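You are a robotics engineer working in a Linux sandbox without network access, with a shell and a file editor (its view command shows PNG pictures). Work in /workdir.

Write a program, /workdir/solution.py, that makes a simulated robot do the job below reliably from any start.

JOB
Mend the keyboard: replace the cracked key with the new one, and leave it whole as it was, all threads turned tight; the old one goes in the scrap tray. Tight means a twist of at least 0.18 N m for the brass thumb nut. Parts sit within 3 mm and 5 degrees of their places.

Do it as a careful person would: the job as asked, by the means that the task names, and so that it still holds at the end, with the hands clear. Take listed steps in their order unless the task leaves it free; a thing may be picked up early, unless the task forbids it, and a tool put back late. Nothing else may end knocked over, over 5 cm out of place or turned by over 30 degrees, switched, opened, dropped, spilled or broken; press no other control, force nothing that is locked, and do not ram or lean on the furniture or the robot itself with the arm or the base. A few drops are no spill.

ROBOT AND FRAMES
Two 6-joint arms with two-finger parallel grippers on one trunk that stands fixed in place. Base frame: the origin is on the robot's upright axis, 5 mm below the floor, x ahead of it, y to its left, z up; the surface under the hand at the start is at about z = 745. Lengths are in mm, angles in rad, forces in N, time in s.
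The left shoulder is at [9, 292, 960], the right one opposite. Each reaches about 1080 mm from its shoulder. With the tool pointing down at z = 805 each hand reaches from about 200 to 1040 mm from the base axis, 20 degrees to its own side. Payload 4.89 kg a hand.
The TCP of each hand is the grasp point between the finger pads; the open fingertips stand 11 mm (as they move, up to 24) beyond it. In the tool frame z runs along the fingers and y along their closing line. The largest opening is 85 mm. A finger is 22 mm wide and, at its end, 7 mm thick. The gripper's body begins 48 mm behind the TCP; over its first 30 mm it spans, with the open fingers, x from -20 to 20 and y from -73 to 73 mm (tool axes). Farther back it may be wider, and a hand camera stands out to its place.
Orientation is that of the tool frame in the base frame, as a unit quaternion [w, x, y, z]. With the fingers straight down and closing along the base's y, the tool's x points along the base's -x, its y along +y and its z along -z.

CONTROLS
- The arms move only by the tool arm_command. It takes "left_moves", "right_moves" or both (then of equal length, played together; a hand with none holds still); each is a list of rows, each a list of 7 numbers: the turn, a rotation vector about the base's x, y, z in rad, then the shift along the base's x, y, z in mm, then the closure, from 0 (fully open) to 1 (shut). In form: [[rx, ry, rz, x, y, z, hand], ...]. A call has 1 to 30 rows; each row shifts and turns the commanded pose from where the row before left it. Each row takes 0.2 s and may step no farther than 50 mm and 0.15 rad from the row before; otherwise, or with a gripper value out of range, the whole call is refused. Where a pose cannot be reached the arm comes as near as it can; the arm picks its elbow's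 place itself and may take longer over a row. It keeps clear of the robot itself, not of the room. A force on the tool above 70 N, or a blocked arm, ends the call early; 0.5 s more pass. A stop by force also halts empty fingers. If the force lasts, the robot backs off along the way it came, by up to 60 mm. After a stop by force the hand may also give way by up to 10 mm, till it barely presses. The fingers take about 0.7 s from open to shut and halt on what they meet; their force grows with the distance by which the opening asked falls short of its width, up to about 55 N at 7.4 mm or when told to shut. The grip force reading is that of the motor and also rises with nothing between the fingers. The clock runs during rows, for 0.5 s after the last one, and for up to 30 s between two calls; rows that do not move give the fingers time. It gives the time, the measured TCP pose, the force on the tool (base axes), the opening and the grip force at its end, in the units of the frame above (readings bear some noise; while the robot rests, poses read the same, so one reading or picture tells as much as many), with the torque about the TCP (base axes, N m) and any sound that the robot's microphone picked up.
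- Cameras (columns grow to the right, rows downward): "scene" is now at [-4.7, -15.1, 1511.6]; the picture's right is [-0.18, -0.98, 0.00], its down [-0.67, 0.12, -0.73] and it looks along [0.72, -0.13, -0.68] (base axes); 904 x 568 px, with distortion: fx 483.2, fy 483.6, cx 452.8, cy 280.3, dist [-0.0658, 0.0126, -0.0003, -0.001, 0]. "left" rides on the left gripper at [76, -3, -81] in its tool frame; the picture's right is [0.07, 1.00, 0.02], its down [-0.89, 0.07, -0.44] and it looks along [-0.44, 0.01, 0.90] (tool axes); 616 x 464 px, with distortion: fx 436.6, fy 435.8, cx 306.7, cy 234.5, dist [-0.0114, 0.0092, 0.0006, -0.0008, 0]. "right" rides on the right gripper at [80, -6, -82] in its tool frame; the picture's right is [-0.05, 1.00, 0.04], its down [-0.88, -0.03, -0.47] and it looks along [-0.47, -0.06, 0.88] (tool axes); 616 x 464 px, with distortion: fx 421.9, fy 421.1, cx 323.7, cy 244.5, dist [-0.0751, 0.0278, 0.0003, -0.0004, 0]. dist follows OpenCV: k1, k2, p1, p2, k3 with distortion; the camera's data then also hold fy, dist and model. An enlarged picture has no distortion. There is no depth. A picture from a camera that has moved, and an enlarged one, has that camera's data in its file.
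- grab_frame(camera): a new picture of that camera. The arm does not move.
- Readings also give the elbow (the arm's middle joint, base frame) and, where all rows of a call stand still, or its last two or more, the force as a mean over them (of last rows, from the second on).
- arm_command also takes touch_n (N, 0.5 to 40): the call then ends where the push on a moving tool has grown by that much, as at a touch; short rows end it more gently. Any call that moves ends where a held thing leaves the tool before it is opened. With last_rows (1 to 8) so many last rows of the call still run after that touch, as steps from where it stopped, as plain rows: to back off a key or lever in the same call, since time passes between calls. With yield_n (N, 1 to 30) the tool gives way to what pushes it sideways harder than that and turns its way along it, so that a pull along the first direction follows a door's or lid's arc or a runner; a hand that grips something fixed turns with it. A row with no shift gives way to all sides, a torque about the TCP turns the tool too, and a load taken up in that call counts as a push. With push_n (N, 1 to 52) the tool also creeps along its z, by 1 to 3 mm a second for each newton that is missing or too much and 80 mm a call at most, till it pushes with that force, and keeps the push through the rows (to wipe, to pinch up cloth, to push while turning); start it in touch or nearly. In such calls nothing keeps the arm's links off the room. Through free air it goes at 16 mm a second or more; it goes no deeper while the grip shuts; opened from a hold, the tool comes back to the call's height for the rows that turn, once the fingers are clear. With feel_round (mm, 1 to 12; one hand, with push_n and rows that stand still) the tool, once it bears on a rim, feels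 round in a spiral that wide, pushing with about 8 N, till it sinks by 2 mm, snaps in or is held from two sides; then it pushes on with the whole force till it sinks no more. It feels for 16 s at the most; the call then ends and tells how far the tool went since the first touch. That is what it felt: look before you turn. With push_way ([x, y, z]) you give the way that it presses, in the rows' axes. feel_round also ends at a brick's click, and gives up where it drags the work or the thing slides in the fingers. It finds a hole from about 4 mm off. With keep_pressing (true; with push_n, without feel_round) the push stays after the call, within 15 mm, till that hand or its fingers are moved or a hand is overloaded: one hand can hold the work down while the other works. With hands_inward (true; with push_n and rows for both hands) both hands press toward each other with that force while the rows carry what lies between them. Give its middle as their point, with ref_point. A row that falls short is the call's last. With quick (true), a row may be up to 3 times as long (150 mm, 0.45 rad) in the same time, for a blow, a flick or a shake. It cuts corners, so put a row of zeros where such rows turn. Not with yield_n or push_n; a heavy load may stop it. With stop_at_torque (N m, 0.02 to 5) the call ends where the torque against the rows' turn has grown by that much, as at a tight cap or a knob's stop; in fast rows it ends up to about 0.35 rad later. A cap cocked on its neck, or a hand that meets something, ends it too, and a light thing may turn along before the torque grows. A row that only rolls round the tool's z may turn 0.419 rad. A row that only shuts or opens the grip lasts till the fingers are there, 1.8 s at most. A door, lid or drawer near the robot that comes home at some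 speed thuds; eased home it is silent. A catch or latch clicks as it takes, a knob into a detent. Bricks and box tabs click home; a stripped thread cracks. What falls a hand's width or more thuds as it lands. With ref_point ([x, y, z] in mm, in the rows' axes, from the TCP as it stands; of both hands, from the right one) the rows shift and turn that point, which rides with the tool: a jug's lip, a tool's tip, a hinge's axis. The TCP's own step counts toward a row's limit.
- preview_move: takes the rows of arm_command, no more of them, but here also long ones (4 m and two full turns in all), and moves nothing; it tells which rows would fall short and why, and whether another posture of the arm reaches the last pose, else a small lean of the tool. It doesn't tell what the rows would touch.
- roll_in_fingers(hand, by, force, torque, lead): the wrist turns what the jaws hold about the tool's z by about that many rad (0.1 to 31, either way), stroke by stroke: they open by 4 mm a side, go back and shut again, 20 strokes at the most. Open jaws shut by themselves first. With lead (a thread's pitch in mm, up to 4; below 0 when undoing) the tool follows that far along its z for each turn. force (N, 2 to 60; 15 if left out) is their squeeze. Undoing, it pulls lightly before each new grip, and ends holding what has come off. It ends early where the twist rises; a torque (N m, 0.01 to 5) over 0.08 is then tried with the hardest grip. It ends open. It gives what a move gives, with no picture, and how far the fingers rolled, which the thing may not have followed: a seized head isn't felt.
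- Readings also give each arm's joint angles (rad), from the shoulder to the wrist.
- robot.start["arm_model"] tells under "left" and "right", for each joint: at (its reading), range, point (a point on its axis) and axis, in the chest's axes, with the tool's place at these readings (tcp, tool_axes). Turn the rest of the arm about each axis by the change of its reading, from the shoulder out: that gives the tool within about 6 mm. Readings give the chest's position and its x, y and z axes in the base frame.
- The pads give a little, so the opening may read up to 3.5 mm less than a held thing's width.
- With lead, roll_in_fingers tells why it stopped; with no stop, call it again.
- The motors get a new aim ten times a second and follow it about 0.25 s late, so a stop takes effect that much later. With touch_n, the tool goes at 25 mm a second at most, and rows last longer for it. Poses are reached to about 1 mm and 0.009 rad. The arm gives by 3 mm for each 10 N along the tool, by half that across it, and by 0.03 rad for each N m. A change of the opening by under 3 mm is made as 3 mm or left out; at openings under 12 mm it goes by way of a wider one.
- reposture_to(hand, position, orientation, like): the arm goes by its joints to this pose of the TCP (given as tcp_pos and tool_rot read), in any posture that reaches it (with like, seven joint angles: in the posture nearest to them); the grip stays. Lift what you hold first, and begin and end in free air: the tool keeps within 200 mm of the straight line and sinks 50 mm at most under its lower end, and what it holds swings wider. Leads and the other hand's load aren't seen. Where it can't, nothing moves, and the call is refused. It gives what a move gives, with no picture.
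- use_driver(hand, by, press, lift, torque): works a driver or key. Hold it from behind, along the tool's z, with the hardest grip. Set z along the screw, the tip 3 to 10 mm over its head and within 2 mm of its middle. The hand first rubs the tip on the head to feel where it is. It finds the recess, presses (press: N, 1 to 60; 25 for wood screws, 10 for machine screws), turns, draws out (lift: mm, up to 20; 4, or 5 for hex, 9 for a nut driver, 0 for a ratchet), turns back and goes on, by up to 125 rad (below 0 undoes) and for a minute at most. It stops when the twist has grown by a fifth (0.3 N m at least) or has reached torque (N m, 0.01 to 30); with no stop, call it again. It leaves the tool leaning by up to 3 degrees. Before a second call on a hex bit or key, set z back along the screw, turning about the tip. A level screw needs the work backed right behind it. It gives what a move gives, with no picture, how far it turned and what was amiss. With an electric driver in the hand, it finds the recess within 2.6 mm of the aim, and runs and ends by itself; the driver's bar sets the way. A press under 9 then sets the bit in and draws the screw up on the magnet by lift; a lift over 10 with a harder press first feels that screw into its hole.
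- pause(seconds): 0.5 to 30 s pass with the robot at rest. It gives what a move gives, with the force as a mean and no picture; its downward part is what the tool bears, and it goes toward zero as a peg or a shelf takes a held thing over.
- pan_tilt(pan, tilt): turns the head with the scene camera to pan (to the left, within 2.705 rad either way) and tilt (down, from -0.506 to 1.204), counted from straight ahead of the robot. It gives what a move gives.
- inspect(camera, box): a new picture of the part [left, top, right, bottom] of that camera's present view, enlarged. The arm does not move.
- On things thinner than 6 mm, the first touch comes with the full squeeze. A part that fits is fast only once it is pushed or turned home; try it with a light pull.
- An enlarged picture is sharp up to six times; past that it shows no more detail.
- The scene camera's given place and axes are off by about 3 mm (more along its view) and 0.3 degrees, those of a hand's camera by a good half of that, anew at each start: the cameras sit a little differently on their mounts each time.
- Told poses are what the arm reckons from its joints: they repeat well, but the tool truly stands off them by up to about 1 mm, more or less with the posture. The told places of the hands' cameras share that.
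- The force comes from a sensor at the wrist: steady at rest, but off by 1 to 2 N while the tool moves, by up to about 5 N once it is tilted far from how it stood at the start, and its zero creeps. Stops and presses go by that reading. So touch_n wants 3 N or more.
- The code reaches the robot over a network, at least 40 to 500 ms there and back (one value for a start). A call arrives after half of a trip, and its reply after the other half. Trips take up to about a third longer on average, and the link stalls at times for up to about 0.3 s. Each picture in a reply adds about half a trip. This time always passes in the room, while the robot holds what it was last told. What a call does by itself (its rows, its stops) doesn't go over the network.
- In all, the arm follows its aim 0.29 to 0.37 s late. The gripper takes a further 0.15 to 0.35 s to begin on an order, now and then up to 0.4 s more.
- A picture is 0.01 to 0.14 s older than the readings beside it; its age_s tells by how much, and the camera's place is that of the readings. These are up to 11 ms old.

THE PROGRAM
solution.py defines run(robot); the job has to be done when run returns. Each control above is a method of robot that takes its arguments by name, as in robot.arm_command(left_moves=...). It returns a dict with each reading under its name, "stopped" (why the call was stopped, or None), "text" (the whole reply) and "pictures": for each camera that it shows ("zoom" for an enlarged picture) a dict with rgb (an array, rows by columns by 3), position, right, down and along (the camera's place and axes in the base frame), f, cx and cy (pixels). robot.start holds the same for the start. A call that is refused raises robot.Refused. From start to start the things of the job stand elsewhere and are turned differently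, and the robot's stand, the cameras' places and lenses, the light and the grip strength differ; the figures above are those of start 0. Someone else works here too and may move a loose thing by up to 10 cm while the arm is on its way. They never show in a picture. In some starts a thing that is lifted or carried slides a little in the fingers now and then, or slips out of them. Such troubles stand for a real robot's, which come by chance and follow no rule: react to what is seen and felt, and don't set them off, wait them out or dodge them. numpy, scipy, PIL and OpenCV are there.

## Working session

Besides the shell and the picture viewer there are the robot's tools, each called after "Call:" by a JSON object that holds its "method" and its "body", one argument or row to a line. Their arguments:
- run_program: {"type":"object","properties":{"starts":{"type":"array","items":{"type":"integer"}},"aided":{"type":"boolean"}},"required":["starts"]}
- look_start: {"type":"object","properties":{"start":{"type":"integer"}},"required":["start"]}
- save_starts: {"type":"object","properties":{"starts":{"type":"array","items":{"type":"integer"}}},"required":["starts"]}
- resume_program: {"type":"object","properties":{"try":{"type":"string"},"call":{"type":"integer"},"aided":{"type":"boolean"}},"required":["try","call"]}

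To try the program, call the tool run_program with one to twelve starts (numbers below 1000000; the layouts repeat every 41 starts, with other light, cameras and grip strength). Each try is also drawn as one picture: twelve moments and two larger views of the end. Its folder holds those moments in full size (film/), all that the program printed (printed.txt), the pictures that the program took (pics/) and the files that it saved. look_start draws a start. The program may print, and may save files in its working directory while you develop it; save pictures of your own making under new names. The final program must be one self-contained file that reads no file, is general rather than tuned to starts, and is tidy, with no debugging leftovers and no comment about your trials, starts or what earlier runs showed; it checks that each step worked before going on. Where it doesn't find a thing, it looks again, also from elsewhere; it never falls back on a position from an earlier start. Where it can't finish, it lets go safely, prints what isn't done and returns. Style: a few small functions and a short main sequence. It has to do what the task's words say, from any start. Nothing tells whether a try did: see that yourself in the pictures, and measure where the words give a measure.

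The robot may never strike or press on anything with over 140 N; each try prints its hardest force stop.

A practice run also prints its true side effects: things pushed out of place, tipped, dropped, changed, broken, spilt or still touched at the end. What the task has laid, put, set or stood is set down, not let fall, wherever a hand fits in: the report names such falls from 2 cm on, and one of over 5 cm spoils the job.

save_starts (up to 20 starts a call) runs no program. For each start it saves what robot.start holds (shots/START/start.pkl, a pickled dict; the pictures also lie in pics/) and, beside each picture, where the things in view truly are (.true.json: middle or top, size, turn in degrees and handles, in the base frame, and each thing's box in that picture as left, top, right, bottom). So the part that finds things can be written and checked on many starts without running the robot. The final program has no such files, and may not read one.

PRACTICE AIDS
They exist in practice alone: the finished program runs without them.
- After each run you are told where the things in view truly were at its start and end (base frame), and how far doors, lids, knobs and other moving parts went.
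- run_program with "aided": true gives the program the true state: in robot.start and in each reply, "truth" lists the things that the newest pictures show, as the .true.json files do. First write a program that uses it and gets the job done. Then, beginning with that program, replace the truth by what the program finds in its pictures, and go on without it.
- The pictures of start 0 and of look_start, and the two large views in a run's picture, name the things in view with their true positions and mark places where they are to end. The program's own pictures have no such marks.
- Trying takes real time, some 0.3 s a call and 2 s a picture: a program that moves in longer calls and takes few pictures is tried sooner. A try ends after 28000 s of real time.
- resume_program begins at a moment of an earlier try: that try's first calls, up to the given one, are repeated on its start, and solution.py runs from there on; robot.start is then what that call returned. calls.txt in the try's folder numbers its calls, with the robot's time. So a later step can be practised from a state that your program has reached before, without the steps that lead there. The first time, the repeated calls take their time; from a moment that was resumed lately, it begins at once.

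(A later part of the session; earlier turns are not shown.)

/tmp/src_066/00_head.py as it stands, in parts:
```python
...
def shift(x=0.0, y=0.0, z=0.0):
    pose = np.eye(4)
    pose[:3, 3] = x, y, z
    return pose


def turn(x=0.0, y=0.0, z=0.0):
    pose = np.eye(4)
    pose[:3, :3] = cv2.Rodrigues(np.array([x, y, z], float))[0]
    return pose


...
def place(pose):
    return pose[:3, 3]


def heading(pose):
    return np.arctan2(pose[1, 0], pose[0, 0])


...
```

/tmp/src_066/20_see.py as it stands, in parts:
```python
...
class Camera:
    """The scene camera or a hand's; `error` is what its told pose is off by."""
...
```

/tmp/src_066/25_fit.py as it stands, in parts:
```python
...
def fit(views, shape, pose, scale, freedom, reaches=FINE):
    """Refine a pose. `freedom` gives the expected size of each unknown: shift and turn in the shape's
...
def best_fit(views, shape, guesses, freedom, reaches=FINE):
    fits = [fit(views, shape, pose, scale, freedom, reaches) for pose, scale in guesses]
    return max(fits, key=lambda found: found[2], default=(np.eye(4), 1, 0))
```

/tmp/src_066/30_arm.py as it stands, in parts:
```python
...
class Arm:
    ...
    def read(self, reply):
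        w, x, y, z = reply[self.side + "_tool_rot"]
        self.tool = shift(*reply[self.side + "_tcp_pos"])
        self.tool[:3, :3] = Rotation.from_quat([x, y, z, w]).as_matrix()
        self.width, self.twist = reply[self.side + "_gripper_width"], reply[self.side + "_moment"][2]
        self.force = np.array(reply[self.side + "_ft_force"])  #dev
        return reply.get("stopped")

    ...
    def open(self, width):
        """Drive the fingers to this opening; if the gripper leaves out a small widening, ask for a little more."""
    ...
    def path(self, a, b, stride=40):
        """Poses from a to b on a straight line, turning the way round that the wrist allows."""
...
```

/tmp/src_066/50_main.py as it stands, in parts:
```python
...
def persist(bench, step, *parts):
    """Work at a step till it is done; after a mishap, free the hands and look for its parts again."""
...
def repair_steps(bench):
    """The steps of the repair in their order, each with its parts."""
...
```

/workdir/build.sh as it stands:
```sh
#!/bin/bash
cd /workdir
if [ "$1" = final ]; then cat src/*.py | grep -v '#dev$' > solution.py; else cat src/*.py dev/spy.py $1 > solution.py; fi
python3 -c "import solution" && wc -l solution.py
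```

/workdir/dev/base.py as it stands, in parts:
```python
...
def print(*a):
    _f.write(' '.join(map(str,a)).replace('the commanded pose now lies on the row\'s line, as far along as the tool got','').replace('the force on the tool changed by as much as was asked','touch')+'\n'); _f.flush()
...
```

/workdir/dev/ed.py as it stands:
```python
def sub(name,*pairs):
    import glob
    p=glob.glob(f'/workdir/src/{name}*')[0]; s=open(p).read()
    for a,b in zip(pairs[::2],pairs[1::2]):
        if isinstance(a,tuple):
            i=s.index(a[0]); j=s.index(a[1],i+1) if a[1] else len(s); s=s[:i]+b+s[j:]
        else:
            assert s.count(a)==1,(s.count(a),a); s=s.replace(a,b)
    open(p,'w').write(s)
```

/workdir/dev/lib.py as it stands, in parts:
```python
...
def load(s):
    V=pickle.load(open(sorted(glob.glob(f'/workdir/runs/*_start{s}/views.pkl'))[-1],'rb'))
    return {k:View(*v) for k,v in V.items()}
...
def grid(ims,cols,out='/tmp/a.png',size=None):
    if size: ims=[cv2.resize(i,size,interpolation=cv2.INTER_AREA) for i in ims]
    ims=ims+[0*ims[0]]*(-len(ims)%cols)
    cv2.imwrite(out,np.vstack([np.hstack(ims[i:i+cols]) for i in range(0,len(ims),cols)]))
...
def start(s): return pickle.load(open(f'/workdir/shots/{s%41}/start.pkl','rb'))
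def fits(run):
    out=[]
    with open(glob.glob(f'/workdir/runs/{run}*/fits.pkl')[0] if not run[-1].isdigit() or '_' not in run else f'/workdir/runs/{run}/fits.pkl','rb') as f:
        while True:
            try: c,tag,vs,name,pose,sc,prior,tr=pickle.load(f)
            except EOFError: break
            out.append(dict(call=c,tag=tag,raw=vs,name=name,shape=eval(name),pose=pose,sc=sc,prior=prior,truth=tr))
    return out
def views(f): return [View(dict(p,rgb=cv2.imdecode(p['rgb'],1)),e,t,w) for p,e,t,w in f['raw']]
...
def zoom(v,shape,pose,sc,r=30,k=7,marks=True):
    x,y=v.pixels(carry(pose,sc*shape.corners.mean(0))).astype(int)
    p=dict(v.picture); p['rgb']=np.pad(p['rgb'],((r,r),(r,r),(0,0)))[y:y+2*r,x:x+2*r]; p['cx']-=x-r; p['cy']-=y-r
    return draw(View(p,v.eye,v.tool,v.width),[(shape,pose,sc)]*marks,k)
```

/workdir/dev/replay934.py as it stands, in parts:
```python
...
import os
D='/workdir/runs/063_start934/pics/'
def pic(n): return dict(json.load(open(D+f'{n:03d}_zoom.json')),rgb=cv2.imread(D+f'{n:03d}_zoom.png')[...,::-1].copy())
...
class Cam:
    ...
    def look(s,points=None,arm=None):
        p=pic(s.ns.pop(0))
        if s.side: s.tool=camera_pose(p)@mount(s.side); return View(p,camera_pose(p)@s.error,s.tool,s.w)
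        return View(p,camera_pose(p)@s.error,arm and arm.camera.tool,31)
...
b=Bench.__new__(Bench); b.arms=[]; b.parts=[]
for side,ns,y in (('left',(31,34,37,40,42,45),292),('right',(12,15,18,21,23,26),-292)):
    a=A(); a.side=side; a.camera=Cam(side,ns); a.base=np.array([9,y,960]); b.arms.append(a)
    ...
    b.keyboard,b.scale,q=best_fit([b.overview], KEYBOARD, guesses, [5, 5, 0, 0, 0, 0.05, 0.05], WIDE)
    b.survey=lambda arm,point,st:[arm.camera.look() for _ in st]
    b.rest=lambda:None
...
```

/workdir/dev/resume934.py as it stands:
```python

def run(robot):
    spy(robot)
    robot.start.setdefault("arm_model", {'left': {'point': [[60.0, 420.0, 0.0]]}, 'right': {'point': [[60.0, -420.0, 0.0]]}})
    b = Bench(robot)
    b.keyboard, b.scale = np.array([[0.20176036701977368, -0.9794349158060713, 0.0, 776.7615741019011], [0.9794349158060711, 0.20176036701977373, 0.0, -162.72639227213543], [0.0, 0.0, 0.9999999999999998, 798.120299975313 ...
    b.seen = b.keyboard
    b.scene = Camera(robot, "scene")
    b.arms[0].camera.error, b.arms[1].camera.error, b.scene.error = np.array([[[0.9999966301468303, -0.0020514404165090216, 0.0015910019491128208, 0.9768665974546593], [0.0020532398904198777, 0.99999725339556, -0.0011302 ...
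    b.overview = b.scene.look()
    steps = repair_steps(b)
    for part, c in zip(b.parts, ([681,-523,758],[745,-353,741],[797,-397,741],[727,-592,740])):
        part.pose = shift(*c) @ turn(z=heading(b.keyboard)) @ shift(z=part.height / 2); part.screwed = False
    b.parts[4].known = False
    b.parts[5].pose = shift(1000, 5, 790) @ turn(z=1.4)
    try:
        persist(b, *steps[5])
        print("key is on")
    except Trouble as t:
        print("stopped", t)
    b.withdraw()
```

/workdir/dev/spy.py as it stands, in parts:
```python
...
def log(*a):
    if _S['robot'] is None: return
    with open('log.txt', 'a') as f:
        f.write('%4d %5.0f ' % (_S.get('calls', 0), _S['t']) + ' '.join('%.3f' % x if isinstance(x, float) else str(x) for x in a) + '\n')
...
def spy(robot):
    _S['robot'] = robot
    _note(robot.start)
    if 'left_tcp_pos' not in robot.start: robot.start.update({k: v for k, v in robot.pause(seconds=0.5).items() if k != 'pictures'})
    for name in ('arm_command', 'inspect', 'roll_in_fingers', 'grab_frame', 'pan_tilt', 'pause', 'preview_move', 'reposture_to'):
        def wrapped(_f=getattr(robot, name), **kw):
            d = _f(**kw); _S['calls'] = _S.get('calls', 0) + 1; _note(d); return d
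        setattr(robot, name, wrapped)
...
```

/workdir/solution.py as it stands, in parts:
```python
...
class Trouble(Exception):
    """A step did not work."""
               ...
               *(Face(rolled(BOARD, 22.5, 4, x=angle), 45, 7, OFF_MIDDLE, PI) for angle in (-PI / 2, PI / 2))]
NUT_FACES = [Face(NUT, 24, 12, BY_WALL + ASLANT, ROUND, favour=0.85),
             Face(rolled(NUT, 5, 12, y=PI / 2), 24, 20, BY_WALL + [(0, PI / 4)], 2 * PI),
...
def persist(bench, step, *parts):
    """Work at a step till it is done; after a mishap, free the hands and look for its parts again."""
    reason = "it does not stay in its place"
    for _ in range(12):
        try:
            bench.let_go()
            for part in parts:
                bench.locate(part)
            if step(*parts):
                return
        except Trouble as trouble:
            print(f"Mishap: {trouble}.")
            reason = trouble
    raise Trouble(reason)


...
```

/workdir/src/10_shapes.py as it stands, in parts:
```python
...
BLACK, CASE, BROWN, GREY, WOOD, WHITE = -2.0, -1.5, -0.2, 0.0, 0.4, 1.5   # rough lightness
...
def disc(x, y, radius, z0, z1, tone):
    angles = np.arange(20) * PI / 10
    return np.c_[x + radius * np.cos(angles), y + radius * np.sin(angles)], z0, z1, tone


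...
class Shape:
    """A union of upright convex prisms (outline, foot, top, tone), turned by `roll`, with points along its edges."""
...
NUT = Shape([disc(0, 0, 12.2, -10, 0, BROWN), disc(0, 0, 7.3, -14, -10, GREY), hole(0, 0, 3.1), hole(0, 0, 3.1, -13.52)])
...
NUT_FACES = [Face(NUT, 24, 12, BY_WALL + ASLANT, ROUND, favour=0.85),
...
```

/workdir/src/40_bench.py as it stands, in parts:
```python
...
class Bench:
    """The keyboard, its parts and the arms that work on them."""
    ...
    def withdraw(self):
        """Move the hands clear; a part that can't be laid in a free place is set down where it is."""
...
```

```bash
cd /workdir && sed 's/063_start934/066_start1021/; s/cal934/cal1021/g; s/(31,34,37,40,42,45)/(31,34,37)/; s/(9,48)/(9,40)/; s/\[arm.camera.look() for _ in st\]/[arm.camera.look() for _ in st if arm.camera.ns]/' dev/replay934.py > dev/replay1021.py && python3 dev/replay1021.py && python3 - <<'E'
import pickle,numpy as np
T,S,L,R,C=pickle.load(open('/tmp/cal1021.pkl','rb'))
st=pickle.load(open(f'shots/{1021%41}/start.pkl','rb'))
am={s:{'point':[list(map(float,st['arm_model'][s]['point'][0]))]} for s in ('left','right')}
open('dev/resume1021.py','w').write(f'''
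def run(robot):
    spy(robot)
    robot.start.setdefault("arm_model", {am})
    b = Bench(robot)
    b.keyboard, b.scale = np.array({T.tolist()}), {S}
    b.seen = b.keyboard
    b.scene = Camera(robot, "scene")
    b.arms[0].camera.error, b.arms[1].camera.error, b.scene.error = np.array({[L.tolist(),R.tolist(),C.tolist()]})
    b.overview = b.scene.look()
    steps = repair_steps(b)
    for part, c in zip(b.parts, ([889,-531,767],[960,-381,751],[838,-359,751])):
        part.pose = shift(*c) @ turn(z=heading(b.keyboard)) @ shift(z=part.height / 2); part.screwed = False
    b.parts[4].known = b.parts[1].known = False
    try:
        persist(b, *steps[7])
        print("nut is on")
    except Trouble as t:
        print("stopped", t)
    b.withdraw()
''')
E
./build.sh dev/resume1021.py
```

```text
calibrate right 6 [ 864.84 -177.03  804.32] 1.5371015871270979 1.0156342442991584 0.5956637493089554 [ 0.11 -0.66  0.16  1.18  1.14  0.76]
calibrate left 3 [ 864.34 -176.87  805.65] 1.5355599265615254 1.0156342442991584 0.44581320384495476 [ 3.79 -0.68 -1.36  1.43  1.58  2.56]
scene error [-0.19 -0.29 -0.01  2.71  1.99 -1.39]
1291 solution.py
```

Call:
{"method": "resume_program", "body": {
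  "try": "066_start1021",
  "call": 245
}}

```text
start 1021: the program ran to its end; ended at 1719 s after 203 calls; force stops 0; side effects: none; picture: runs/067_start1021/film.png
truly, at the start (base frame, mm): c piano key middle [938.0, -251.0, 790.0], turned 88.0 degrees; c sharp piano key middle [913.0, -241.0, 790.0], turned 88.0 degrees; new key middle [984.0, -9.0, 767.0], turned 75.0 degrees; d sharp piano key middle [913.0, -212.0, 790.0], turned 88.0 degrees; e piano key middle [940.0, -204.0, 790.0], turned 88.0 degrees; f piano key middle [941.0, -180.0, 790.0], turned 88.0 degrees; f sharp piano key middle [915.0, -170.0, 790.0], turned 88.0 degrees; g piano key middle [941.0, -156.0, 790.0], turned 88.0 degrees; g sharp piano key middle [916.0, -143.0, 790.0], turned 88.0 degrees; a piano key middle [942.0, -132.0, 790.0], turned 88.0 degrees; a sharp piano key middle [917.0, -116.0, 790.0], turned 88.0 degrees; b piano key middle [943.0, -109.0, 790.0], turned 88.0 degrees; key stop rail middle [864.0, -177.0, 805.0], turned 88.0 degrees; name board middle [959.0, -180.0, 821.0], turned 88.0 degrees; brass thumb nut middle [861.0, -278.0, 818.0], turned 88.0 degrees; brass thumb nut middle [868.0, -76.0, 818.0], turned 88.0 degrees
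truly, at the end (base frame, mm): c piano key middle [938.0, -251.0, 790.0], turned 88.0 degrees; c sharp piano key middle [913.0, -241.0, 790.0], turned 88.0 degrees; new key middle [940.0, -227.0, 790.0], turned 88.0 degrees; d sharp piano key middle [913.0, -212.0, 790.0], turned 88.0 degrees; e piano key middle [940.0, -204.0, 790.0], turned 88.0 degrees; f piano key middle [941.0, -180.0, 790.0], turned 88.0 degrees; f sharp piano key middle [915.0, -170.0, 790.0], turned 88.0 degrees; g piano key middle [941.0, -156.0, 790.0], turned 88.0 degrees; g sharp piano key middle [916.0, -143.0, 790.0], turned 88.0 degrees; a piano key middle [942.0, -132.0, 790.0], turned 88.0 degrees; a sharp piano key middle [917.0, -116.0, 790.0], turned 88.0 degrees; b piano key middle [943.0, -109.0, 790.0], turned 88.0 degrees; key stop rail middle [865.0, -178.0, 805.0], turned 88.0 degrees; name board middle [890.0, -531.0, 767.0], turned 88.0 degrees; brass thumb nut middle [861.0, -278.0, 818.0], turned -41.0 degrees; brass thumb nut middle [838.0, -359.0, 751.0], turned -92.0 degrees
Mishap: the fingers met something over the thumb nut.
Mishap: something is in the way of the thumb nut.
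The thumb nut bore a twist of 0.31 N m.
nut is on
```

```bash
cd /workdir; cut -c1-190 runs/067_start1021/log.txt | grep -vE ' open | stroke | look '
```

```text
   5  1070 travel right [ 947.5 -378.2  916. ] lift 0 miss [ 0.3  0.3 -0.   0.7  0.5  0.6] None
   7  1074 travel right [ 945.3 -379.4  915.8] lift 0 miss [ 3.5 -0.4 -3.9 -0.   0.1 -0.9] None
   9  1078 travel right [ 947.2 -381.1  916. ] lift 0 miss [ 2.1 -4.   2.7 -1.   0.8  0.4] None
  10  1078 spotted thumb nut 3 face 2 [-199.7 -122.5  -51.2] -0.001 0.56 0.35 0.57 
  10  1078 == bring thumb nut right lean [-0.1  0.1  0. ] at [-6.2  6.2 16.5] to [-182.8  -35.5  -50.6]
  12  1097 travel right [ 973.7 -387.   878.8] lift 0 miss [-3.5 -5.1  2.6  1.4  0.5 -0.3] None
  15  1100 confirm 2 thumb nut 0.580 moved [ 0.  -0.  -0.   0.2 -0.2  1.1] 
  19  1111 lower 0.000 [-0.7 -0.2 -0.2] 32.400
  20  1113 grip thumb nut 24.700 24.375
  22  1124 travel right [ 900.6 -355.   863.6] lift 0 miss [-3.7  0.9 -4.3 -0.2 -1.1  1. ] None
  23  1131 lower 10.500 [-0.2 -0.3  0.2] 24.700
  27  1136 confirm 2 thumb nut 0.620 moved [11.6  2.  -0.4  0.  -1.2  0.2] 
  27  1136 == bring thumb nut right lean [-0. -0.  0.] at [-0.  -0.  14.8] to [-182.8  -35.5  -50.6]
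  28  1142 travel right [ 892.9 -360.9  878.8] lift 0 miss [-3.7  5.7  0.1  0.2  0.   0.6] None
  30  1142 confirm 2 thumb nut 0.610 moved [-0.  -0.  -0.  -0.2  0.1  0.5] 
  31  1150 lower -0.900 [-0.4 -0.4  0. ] 32.400
  32  1151 grip thumb nut 25.200 24.375
  34  1158 travel right [ 894.2 -360.9  860.9] lift 0 miss [-2.1 -4.  -0.3 -0.3 -0.4  0.3] None
  35  1164 lower 11.000 [-1.1 -0.2  0.9] 25.200
  39  1169 confirm 2 thumb nut 0.620 moved [18.4 -0.2 -0.3 -0.   0.7  1. ] 
  39  1169 == bring thumb nut right lean [ 0.8 -0.   0. ] at [11.9 -0.  16.4] to [-187.9  -35.5  -48.6]
  40  1177 travel right [ 894.2 -372.9  878.8] lift 0 miss [ 0.5 -3.   0.6 -0.1  0.1  0.5] None
  42  1177 confirm 2 thumb nut 0.580 moved [ 0.  -0.  -0.   0.4  0.9  0.1] 
  44  1184 lower 20.700 [-1.7 -0.4 -2.9] 31.900
  44  1184 !! TROUBLE the fingers met something over the thumb nut
  47  1195 travel right [ 896.5 -360.   916.6] lift 0 miss [-0.6 -2.8  2.4 -0.8 -1.5 -0.6] None
  50  1201 travel right [ 894.3 -361.3  916.6] lift 0 miss [-2.2 -3.9 -3.3 -0.1 -0.2 -0.7] None
  52  1206 travel right [ 896.2 -362.9  916.6] lift 0 miss [ 0.7 -5.6 -3.1 -0.6  0.5  0.8] None
  53  1206 spotted thumb nut 3 face 2 [-182.9  -37.2  -50.5] -3.140 0.54 0.35 0.63 
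  53  1206 == bring thumb nut right lean [ 0. -0.  0.] at [ 0.  -0.  14.8] to [-182.8  -35.5  -50.6]
  54  1222 travel right [ 896.2 -361.6  878.8] lift 0 miss [ 4.  -1.8  5.  -0.3 -1.   1.6] None
  57  1224 confirm 2 thumb nut 0.420 moved [ 0.  -0.  -0.   0.2  0.1  0.4] 
  59  1232 lower 0.500 [-0.5 -0.5 -0.7] 32.400
  60  1234 grip thumb nut 25.200 24.375
  62  1245 travel right [ 894.2 -360.9  862.3] lift 0 miss [ 1.4 -1.4 -8.7 -1.2 -0.1  0.2] None
  63  1252 lower 11.000 [ 0.  -0.2  0.1] 25.200
  67  1256 confirm 2 thumb nut 0.560 moved [ 5.8  4.2 -0.2  0.4  0.8  0.6] 
  67  1256 == bring thumb nut right lean [ 0.8 -0.   0. ] at [11.9  0.  16.4] to [-187.9  -35.5  -48.6]
  69  1268 travel right [ 894.5 -373.4  878.8] lift 0 miss [3.  1.9 6.3 0.5 0.3 0.1] None
  71  1268 confirm 2 thumb nut 0.650 moved [-0.  -0.  -0.  -0.1 -0.3  0.2] 
  73  1276 lower -0.600 [-1.3 -0.5 -2.8] 31.900
  74  1278 grip thumb nut 25.200 24.375
  76  1289 travel right [ 893.5 -381.8  861.1] lift 0 miss [-1.8 -0.6 -1.8  0.9 -0.5 -0.1] None
  77  1293 lower 33.800 [-1.1 -0.5 -3.4] 25.200
  77  1293 !! TROUBLE something is in the way of the thumb nut
  78  1297 travel right [ 950.3 -383.7  861.1] lift 40 miss [ 5.8 -1.6  4.  -0.5  0.1  0.7] None
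  80  1305 lower 13.900 [-1.1 -0.7 -3.8] 25.200
  84  1309 confirm 2 thumb nut 0.570 moved [-1.   0.6  7.1 -2.   2.9  0.1] 
  84  1309 == bring thumb nut right lean [ 0. -0.  0.] at [ 0.  -0.   3.6] to [-182.8  -92.4  -36.2]
  86  1318 travel right [ 945.4 -364.7  878.8] lift 0 miss [-2.9 -0.2  4.9  0.7  0.2  0.7] None
  88  1318 confirm 2 thumb nut 0.610 moved [ 0.   0.  -7.7 -1.   0.4  0.5] 
  90  1327 lower 0.800 [0.3 0.4 0.6] 32.900
  91  1328 grip thumb nut 25.200 24.375
  93  1340 travel right [ 951.1 -362.9  865.8] lift 0 miss [ 1.4 -1.4 -0.2  0.8 -0.2 -0.5] None
  94  1346 lower 11.200 [-0.1 -0.7  0. ] 25.200
  98  1351 confirm 2 thumb nut 0.610 moved [-4.5  0.5 -0.8 -0.5 -2.5 -0.1] 
  98  1351 == bring thumb nut right lean [ 0.8 -0.   0. ] at [16.9 -0.   5.3] to [-195.   -92.4  -51.6]
  99  1354 travel right [ 944.9 -379.1  878.8] lift 0 miss [-2.6  6.3 -1.2 -0.2 -0.5  0.3] None
 101  1354 confirm 2 thumb nut 0.500 moved [ 0.  -0.  -2.3 -0.8 -0.5  0.4] 
 104  1364 lower -0.200 [-1.3  0.1 -2.8] 32.900
 105  1366 grip thumb nut 25.200 24.375
 108  1379 travel right [ 950.5 -380.1  862.9] lift 40 miss [-1.8 -0.1  4.5 -1.2 -1.4  0.5] None
 109  1385 lower 9.700 [-1.4 -0.3 -2.9] 25.200
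 113  1390 confirm 2 thumb nut 0.800 moved [-2.7  3.8 -0.1  0.1 -0.6  1.6] 
 113  1390 == bring thumb nut right lean [-0.1 -0.1  0. ] at [ 2.5  2.5 13.1] to [-99.5  45.7   8.1]
 114  1398 travel right [ 949.2 -360.1  878.8] lift 0 miss [ 1.3  0.4  2.2  0.5 -0.  -0.1] None
 116  1398 confirm 2 thumb nut 0.720 moved [ 0.  -0.  -0.   0.1  0.4 -0.9] 
 118  1406 lower -0.800 [ 0.1 -0.1  1.1] 32.900
 119  1408 grip thumb nut 24.500 24.375
 121  1416 travel right [ 813.4 -272.4  863.4] lift 0 miss [-2.5  0.5  2.   0.4  0.3 -0.9] None
 122  1420 lower 10.600 [-0.1  0.1  1.2] 24.500
 126  1424 confirm 2 thumb nut 0.750 moved [  1.9 -10.2   0.1   0.2  -0.    1.4] 
 126  1424 == bring thumb nut right lean [-0. -0.  0.] at [ 0.   0.  11.8] to [-101.2    0.    20.3]
 127  1428 travel right [ 815.8 -274.9  878.8] lift 0 miss [ 3.8  0.1 -0.4  0.6 -0.4 -0.1] None
 129  1428 confirm 2 thumb nut 0.800 moved [-0.  -0.  -0.  -0.4 -0.1 -0.5] 
 130  1433 lower 0.200 [ 0.2 -0.8 -0.2] 32.400
 131  1435 grip thumb nut 25.200 24.375
 133  1440 travel right [ 861.4 -278.1  863. ] lift 0 miss [-4.   0.1 -0.3 -0.4 -0.6  0.1] None
 135  1440 confirm 2 thumb nut 0.710 moved [ 0.6 18.7 -0.   0.1  0.4 -0.5] 
 136  1442 aligned [-4.7  3.  -0.4  0.5  0.3 26.3] 
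 137  1444 lower 16.400 [-0.6 -0.5 -0.6] 25.200
 138  1449    STOP stopped in row 7 (right hand): it sank and bears again, or is held from two sides; the commanded pose is now the measured one
 139  1451 lower 10.800 [ 0.1 -1.   0.6] 25.200
 142  1521 roll None [860.7, -278.1, 839.5] 37.700 {'fingers rolled': 18.326}
 143  1585 roll None [860.7, -278.3, 837.2] 37.700 {'fingers rolled': 15.708}
 144  1633 roll the twist at the wrist rose to the torque asked for [860.5, -278.3, 835.0] 37.200 {'fingers rolled': 7.086}
 198  1710 tighten 0.308 [17, 21, 25, 25, 33, 25, 28, 36, 21, 25, 26, 22, 22, 14, 2, 12, 9, 18, 16, 7, 6, -1, -1, 3, 8, 13, 9, 17, 28, 29, 22, 33, 30, 41, 32, 30, 30, 30, 31, 21, 23, 26, 18,
 202  1714 confirm 2 thumb nut 0.520 moved [ 0.   0.  -0.   0.1  0.4  0.4] 
 202  1714 mounted thumb nut [ 0.   0.   1.5 -0.   1.   0.7]
 203  1719 travel right [ 430.1 -469.9 1200.2] lift 20 miss [ 4.   0.   6.   0.   0.5 -0.5] None
```

```bash
cd /workdir && cat > /tmp/t5.py <<'E'
exec(open('/workdir/dev/lib.py').read())
import os,re
cases=[]
for lg in sorted(glob.glob('/workdir/runs/*/log.txt')):
    if 'spotted thumb nut' not in open(lg).read(): continue
    run=lg.split('/')[-2]
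    if not os.path.exists(f'/workdir/runs/{run}/fits.pkl'): continue
    with open(f'/workdir/runs/{run}/fits.pkl','rb') as f:
        while True:
            try: c,tag,vs,name,pose,sc,prior,tr=pickle.load(f)
            except Exception: break
            if tag=='spot' and 'NUT' in name and len(vs)>1: cases.append(dict(run=run,call=c,raw=vs,name=name,pose=pose,sc=sc,truth=tr))
pickle.dump(cases,open('/tmp/nutcases.pkl','wb'))
print(len(cases),{n:sum(c['name']==n for c in cases) for n in {c['name'] for c in cases}})
E
python3 /tmp/t5.py
```

```text
184 {'NUT': 88, 'NUT_FACES[1].shape': 54, 'NUT_FACES[2].shape': 42}
```

```bash
cd /workdir && cat > /tmp/t6.py <<'E'
exec(open('/workdir/dev/lib.py').read())
cases=[c for c in pickle.load(open('/tmp/nutcases.pkl','rb')) if '[1]' not in c['name']]
COLLAR=Shape([disc(0,0,7.3,3.5,4,GREY)])
rows=[]
for c in cases:
    vs=views(c); fr=[5, 5, 7, 0.1, 0.1, 0.05, 0.005]
    F=[best_fit(vs,f.shape,[(c['pose']@shift(z=z),c['sc']) for z in (-4,0,4)],fr) for f in (NUT_FACES[0],NUT_FACES[2])]
    q0,q2=F[0][2],F[1][2]
    if max(.85*q0,q2)<0.35: continue
    qc=fit(vs,COLLAR,F[1][0],c['sc'],[.1,.1,.1],(1,1))[2]
    tr=[t for t in c['truth'] or [] if 'nut' in t['name'] and norm(place(c['pose'])-t['centre'])<15]
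    rows.append((q2/q0,q0,q2,qc,tr[0]['tilt'] if tr else None,F[1][0][2,3]-F[0][0][2,3],c['run'],c['call'],zoom(vs[1],NUT,c['pose'],c['sc'],r=34,k=2,marks=False)))
rows.sort(key=lambda r:r[0])
ims=[]
for r in rows:
    im=r[-1].copy(); cv2.putText(im,'%.2f c%.2f'%(r[0],r[3]),(2,12),0,.45,(0,255,255),1); cv2.putText(im,str(r[4]),(2,130),0,.45,(0,255,255),1); ims.append(cv2.resize(im,(136,136)))
grid(ims,13)
print(len(rows))
E
python3 /tmp/t6.py
```

```text
Traceback (most recent call last):
  File "/tmp/t6.py", line 12, in <module>
    rows.append((q2/q0,q0,q2,qc,tr[0]['tilt'] if tr else None,F[1][0][2,3]-F[0][0][2,3],c['run'],c['call'],zoom(vs[1],NUT,c['pose'],c['sc'],r=34,k=2,marks=False)))
                                                                                                           ~~~~^^^^^^^^^^^^^^^^^^^^^^^^^^^^^^^^^^^^^^^^^^^^^^^^^^
  File "<string>", line 72, in zoom
  File "/workdir/src/20_see.py", line 23, in __init__
    self.image = np.log(cv2.GaussianBlur(picture["rgb"].astype(np.float32), (0, 0), 0.8) + 30)
                        ~~~~~~~~~~~~~~~~^^^^^^^^^^^^^^^^^^^^^^^^^^^^^^^^^^^^^^^^^^^^^^^^
cv2.error: OpenCV(4.12.0) /io/opencv/modules/imgproc/src/smooth.dispatch.cpp:618: error: (-215:Assertion failed) !_src.empty() in function 'GaussianBlur'
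```

View /tmp/a.png

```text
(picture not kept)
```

```bash
cd /workdir && sed -i "s/zoom(vs\[1\],NUT/zoom(min(vs,key=lambda v:norm(v.pixels(place(c['pose']))-[300,200])),NUT/" /tmp/t6.py && rm /tmp/a.png && python3 /tmp/t6.py
```

```text
75
```

View /tmp/a.png

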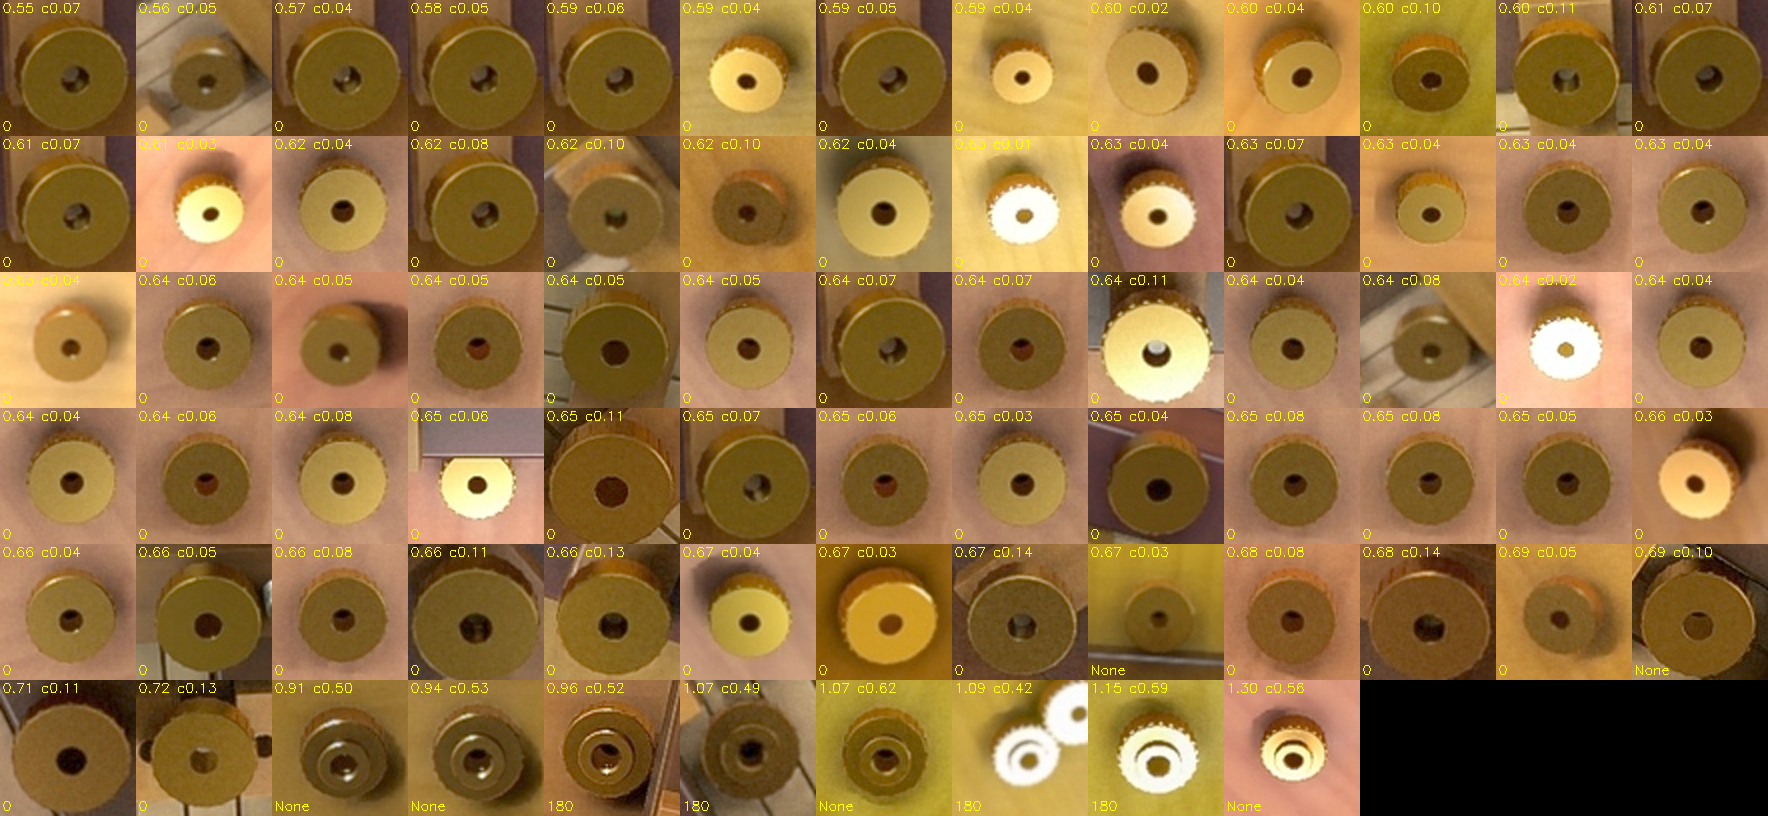

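```bash
cd /workdir && grep -h 'spotted thumb nut [23] face 0' runs/0[4-6]*/log.txt | sed 's/.*\] [-0-9.]* \(0\.[0-9]* 0\.[0-9]* 0\.[0-9]*\).*/\1/' | sort | head -12 | tr '\n' '|'; python3 - <<'E'
exec(open('dev/ed.py').read())
sub('10',"favour=0.85","favour=0.8")
sub('50','''    reason = "it does not stay in its place"
    for _ in range(12):''','''    mishaps = []
    for _ in range(24):''',
'''            print(f"Mishap: {trouble}.")
            reason = trouble
    raise Trouble(reason)''','''            mishaps.append(str(trouble))
            if mishaps.count(mishaps[-1]) > 8:
                raise
            print(f"Mishap: {trouble}.")
    raise Trouble("the step does not come to its end")''')
E
./build.sh final && md5sum solution.py && cp solution.py /tmp/solution_068.py && rm -rf /tmp/src_068 && cp -r src /tmp/src_068; diff /tmp/solution_066.py solution.py
```

```text
0.55 0.30 0.39|0.58 0.31 0.44|0.59 0.27 0.44|0.61 0.38 0.44|0.64 0.27 0.40|0.66 0.36 0.45|0.67 0.29 0.55|0.68 0.34 0.49|1190 solution.py
0bc0bad83dd7edb358b73c21f5e28e0d  solution.py
174c174
< ASLANT = [(0, pitch) for pitch in (-0.3, -0.15, 0.15, 0.3)]
---
> ASLANT = [(0, pitch) for pitch in (-0.3, -0.15, 0.15, 0.3)] + [(4, -0.5), (-4, 0.5)]
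181,183c181,183
< NUT_FACES = [Face(NUT, 24, 12, BY_WALL + ASLANT, ROUND, favour=0.85),
<              Face(rolled(NUT, 5, 12, y=PI / 2), 24, 20, BY_WALL + [(0, PI / 4)], 2 * PI),
<              Face(rolled(NUT, 5, 5, y=PI), 24, 9, BY_WALL + [(-5, PI / 4)], ROUND)]
---
> NUT_FACES = [Face(NUT, 24, 12, BY_WALL + ASLANT, ROUND, favour=0.8),
>              Face(rolled(NUT, 5, 12, y=PI / 2), 24, 20, BY_WALL + ASLANT + [(0, PI / 4)], 2 * PI),
>              Face(rolled(NUT, 5, 5, y=PI), 24, 9, BY_WALL + ASLANT + [(-5, PI / 4)], ROUND)]
737,738c737,739
<         """The part's pose once it is gripped: level, but a key close to the keyboard tipped away from it."""
<         tips = (0, -0.2, 0.2, -0.4, 0.4) if part.kind is KEY and not self.is_home(part, part.pose) else (0,)
---
>         """The part's pose once it is gripped: level, but a key or a nut on its rim tipped if the hand needs that."""
>         rolls = part.kind is KEY or (part.kind is NUT and part.face == 1)
>         tips = (0, -0.2, 0.2, -0.4, 0.4) if rolls and not self.is_home(part, part.pose) else (0,)
1083c1084
<         self.bring(nut, self.parking(nut, inv(frame))[::5], lay_turned)
---
>         self.bring(nut, self.parking(nut, inv(frame)), lay_turned)
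1121c1122
<         angles = [0.08, 0.08, PI] if part.shape is NUT else [0.08, 0.04, 0.04]
---
>         angles = [0.08, 0.08, np.inf] if part.shape is NUT else [0.08, 0.04, 0.04]
1147,1148c1148,1149
<     reason = "it does not stay in its place"
<     for _ in range(12):
---
>     mishaps = []
>     for _ in range(24):
1155a1157,1159
>             mishaps.append(str(trouble))
>             if mishaps.count(mishaps[-1]) > 8:
>                 raise
1157,1158c1161
<             reason = trouble
<     raise Trouble(reason)
---
>     raise Trouble("the step does not come to its end")
```

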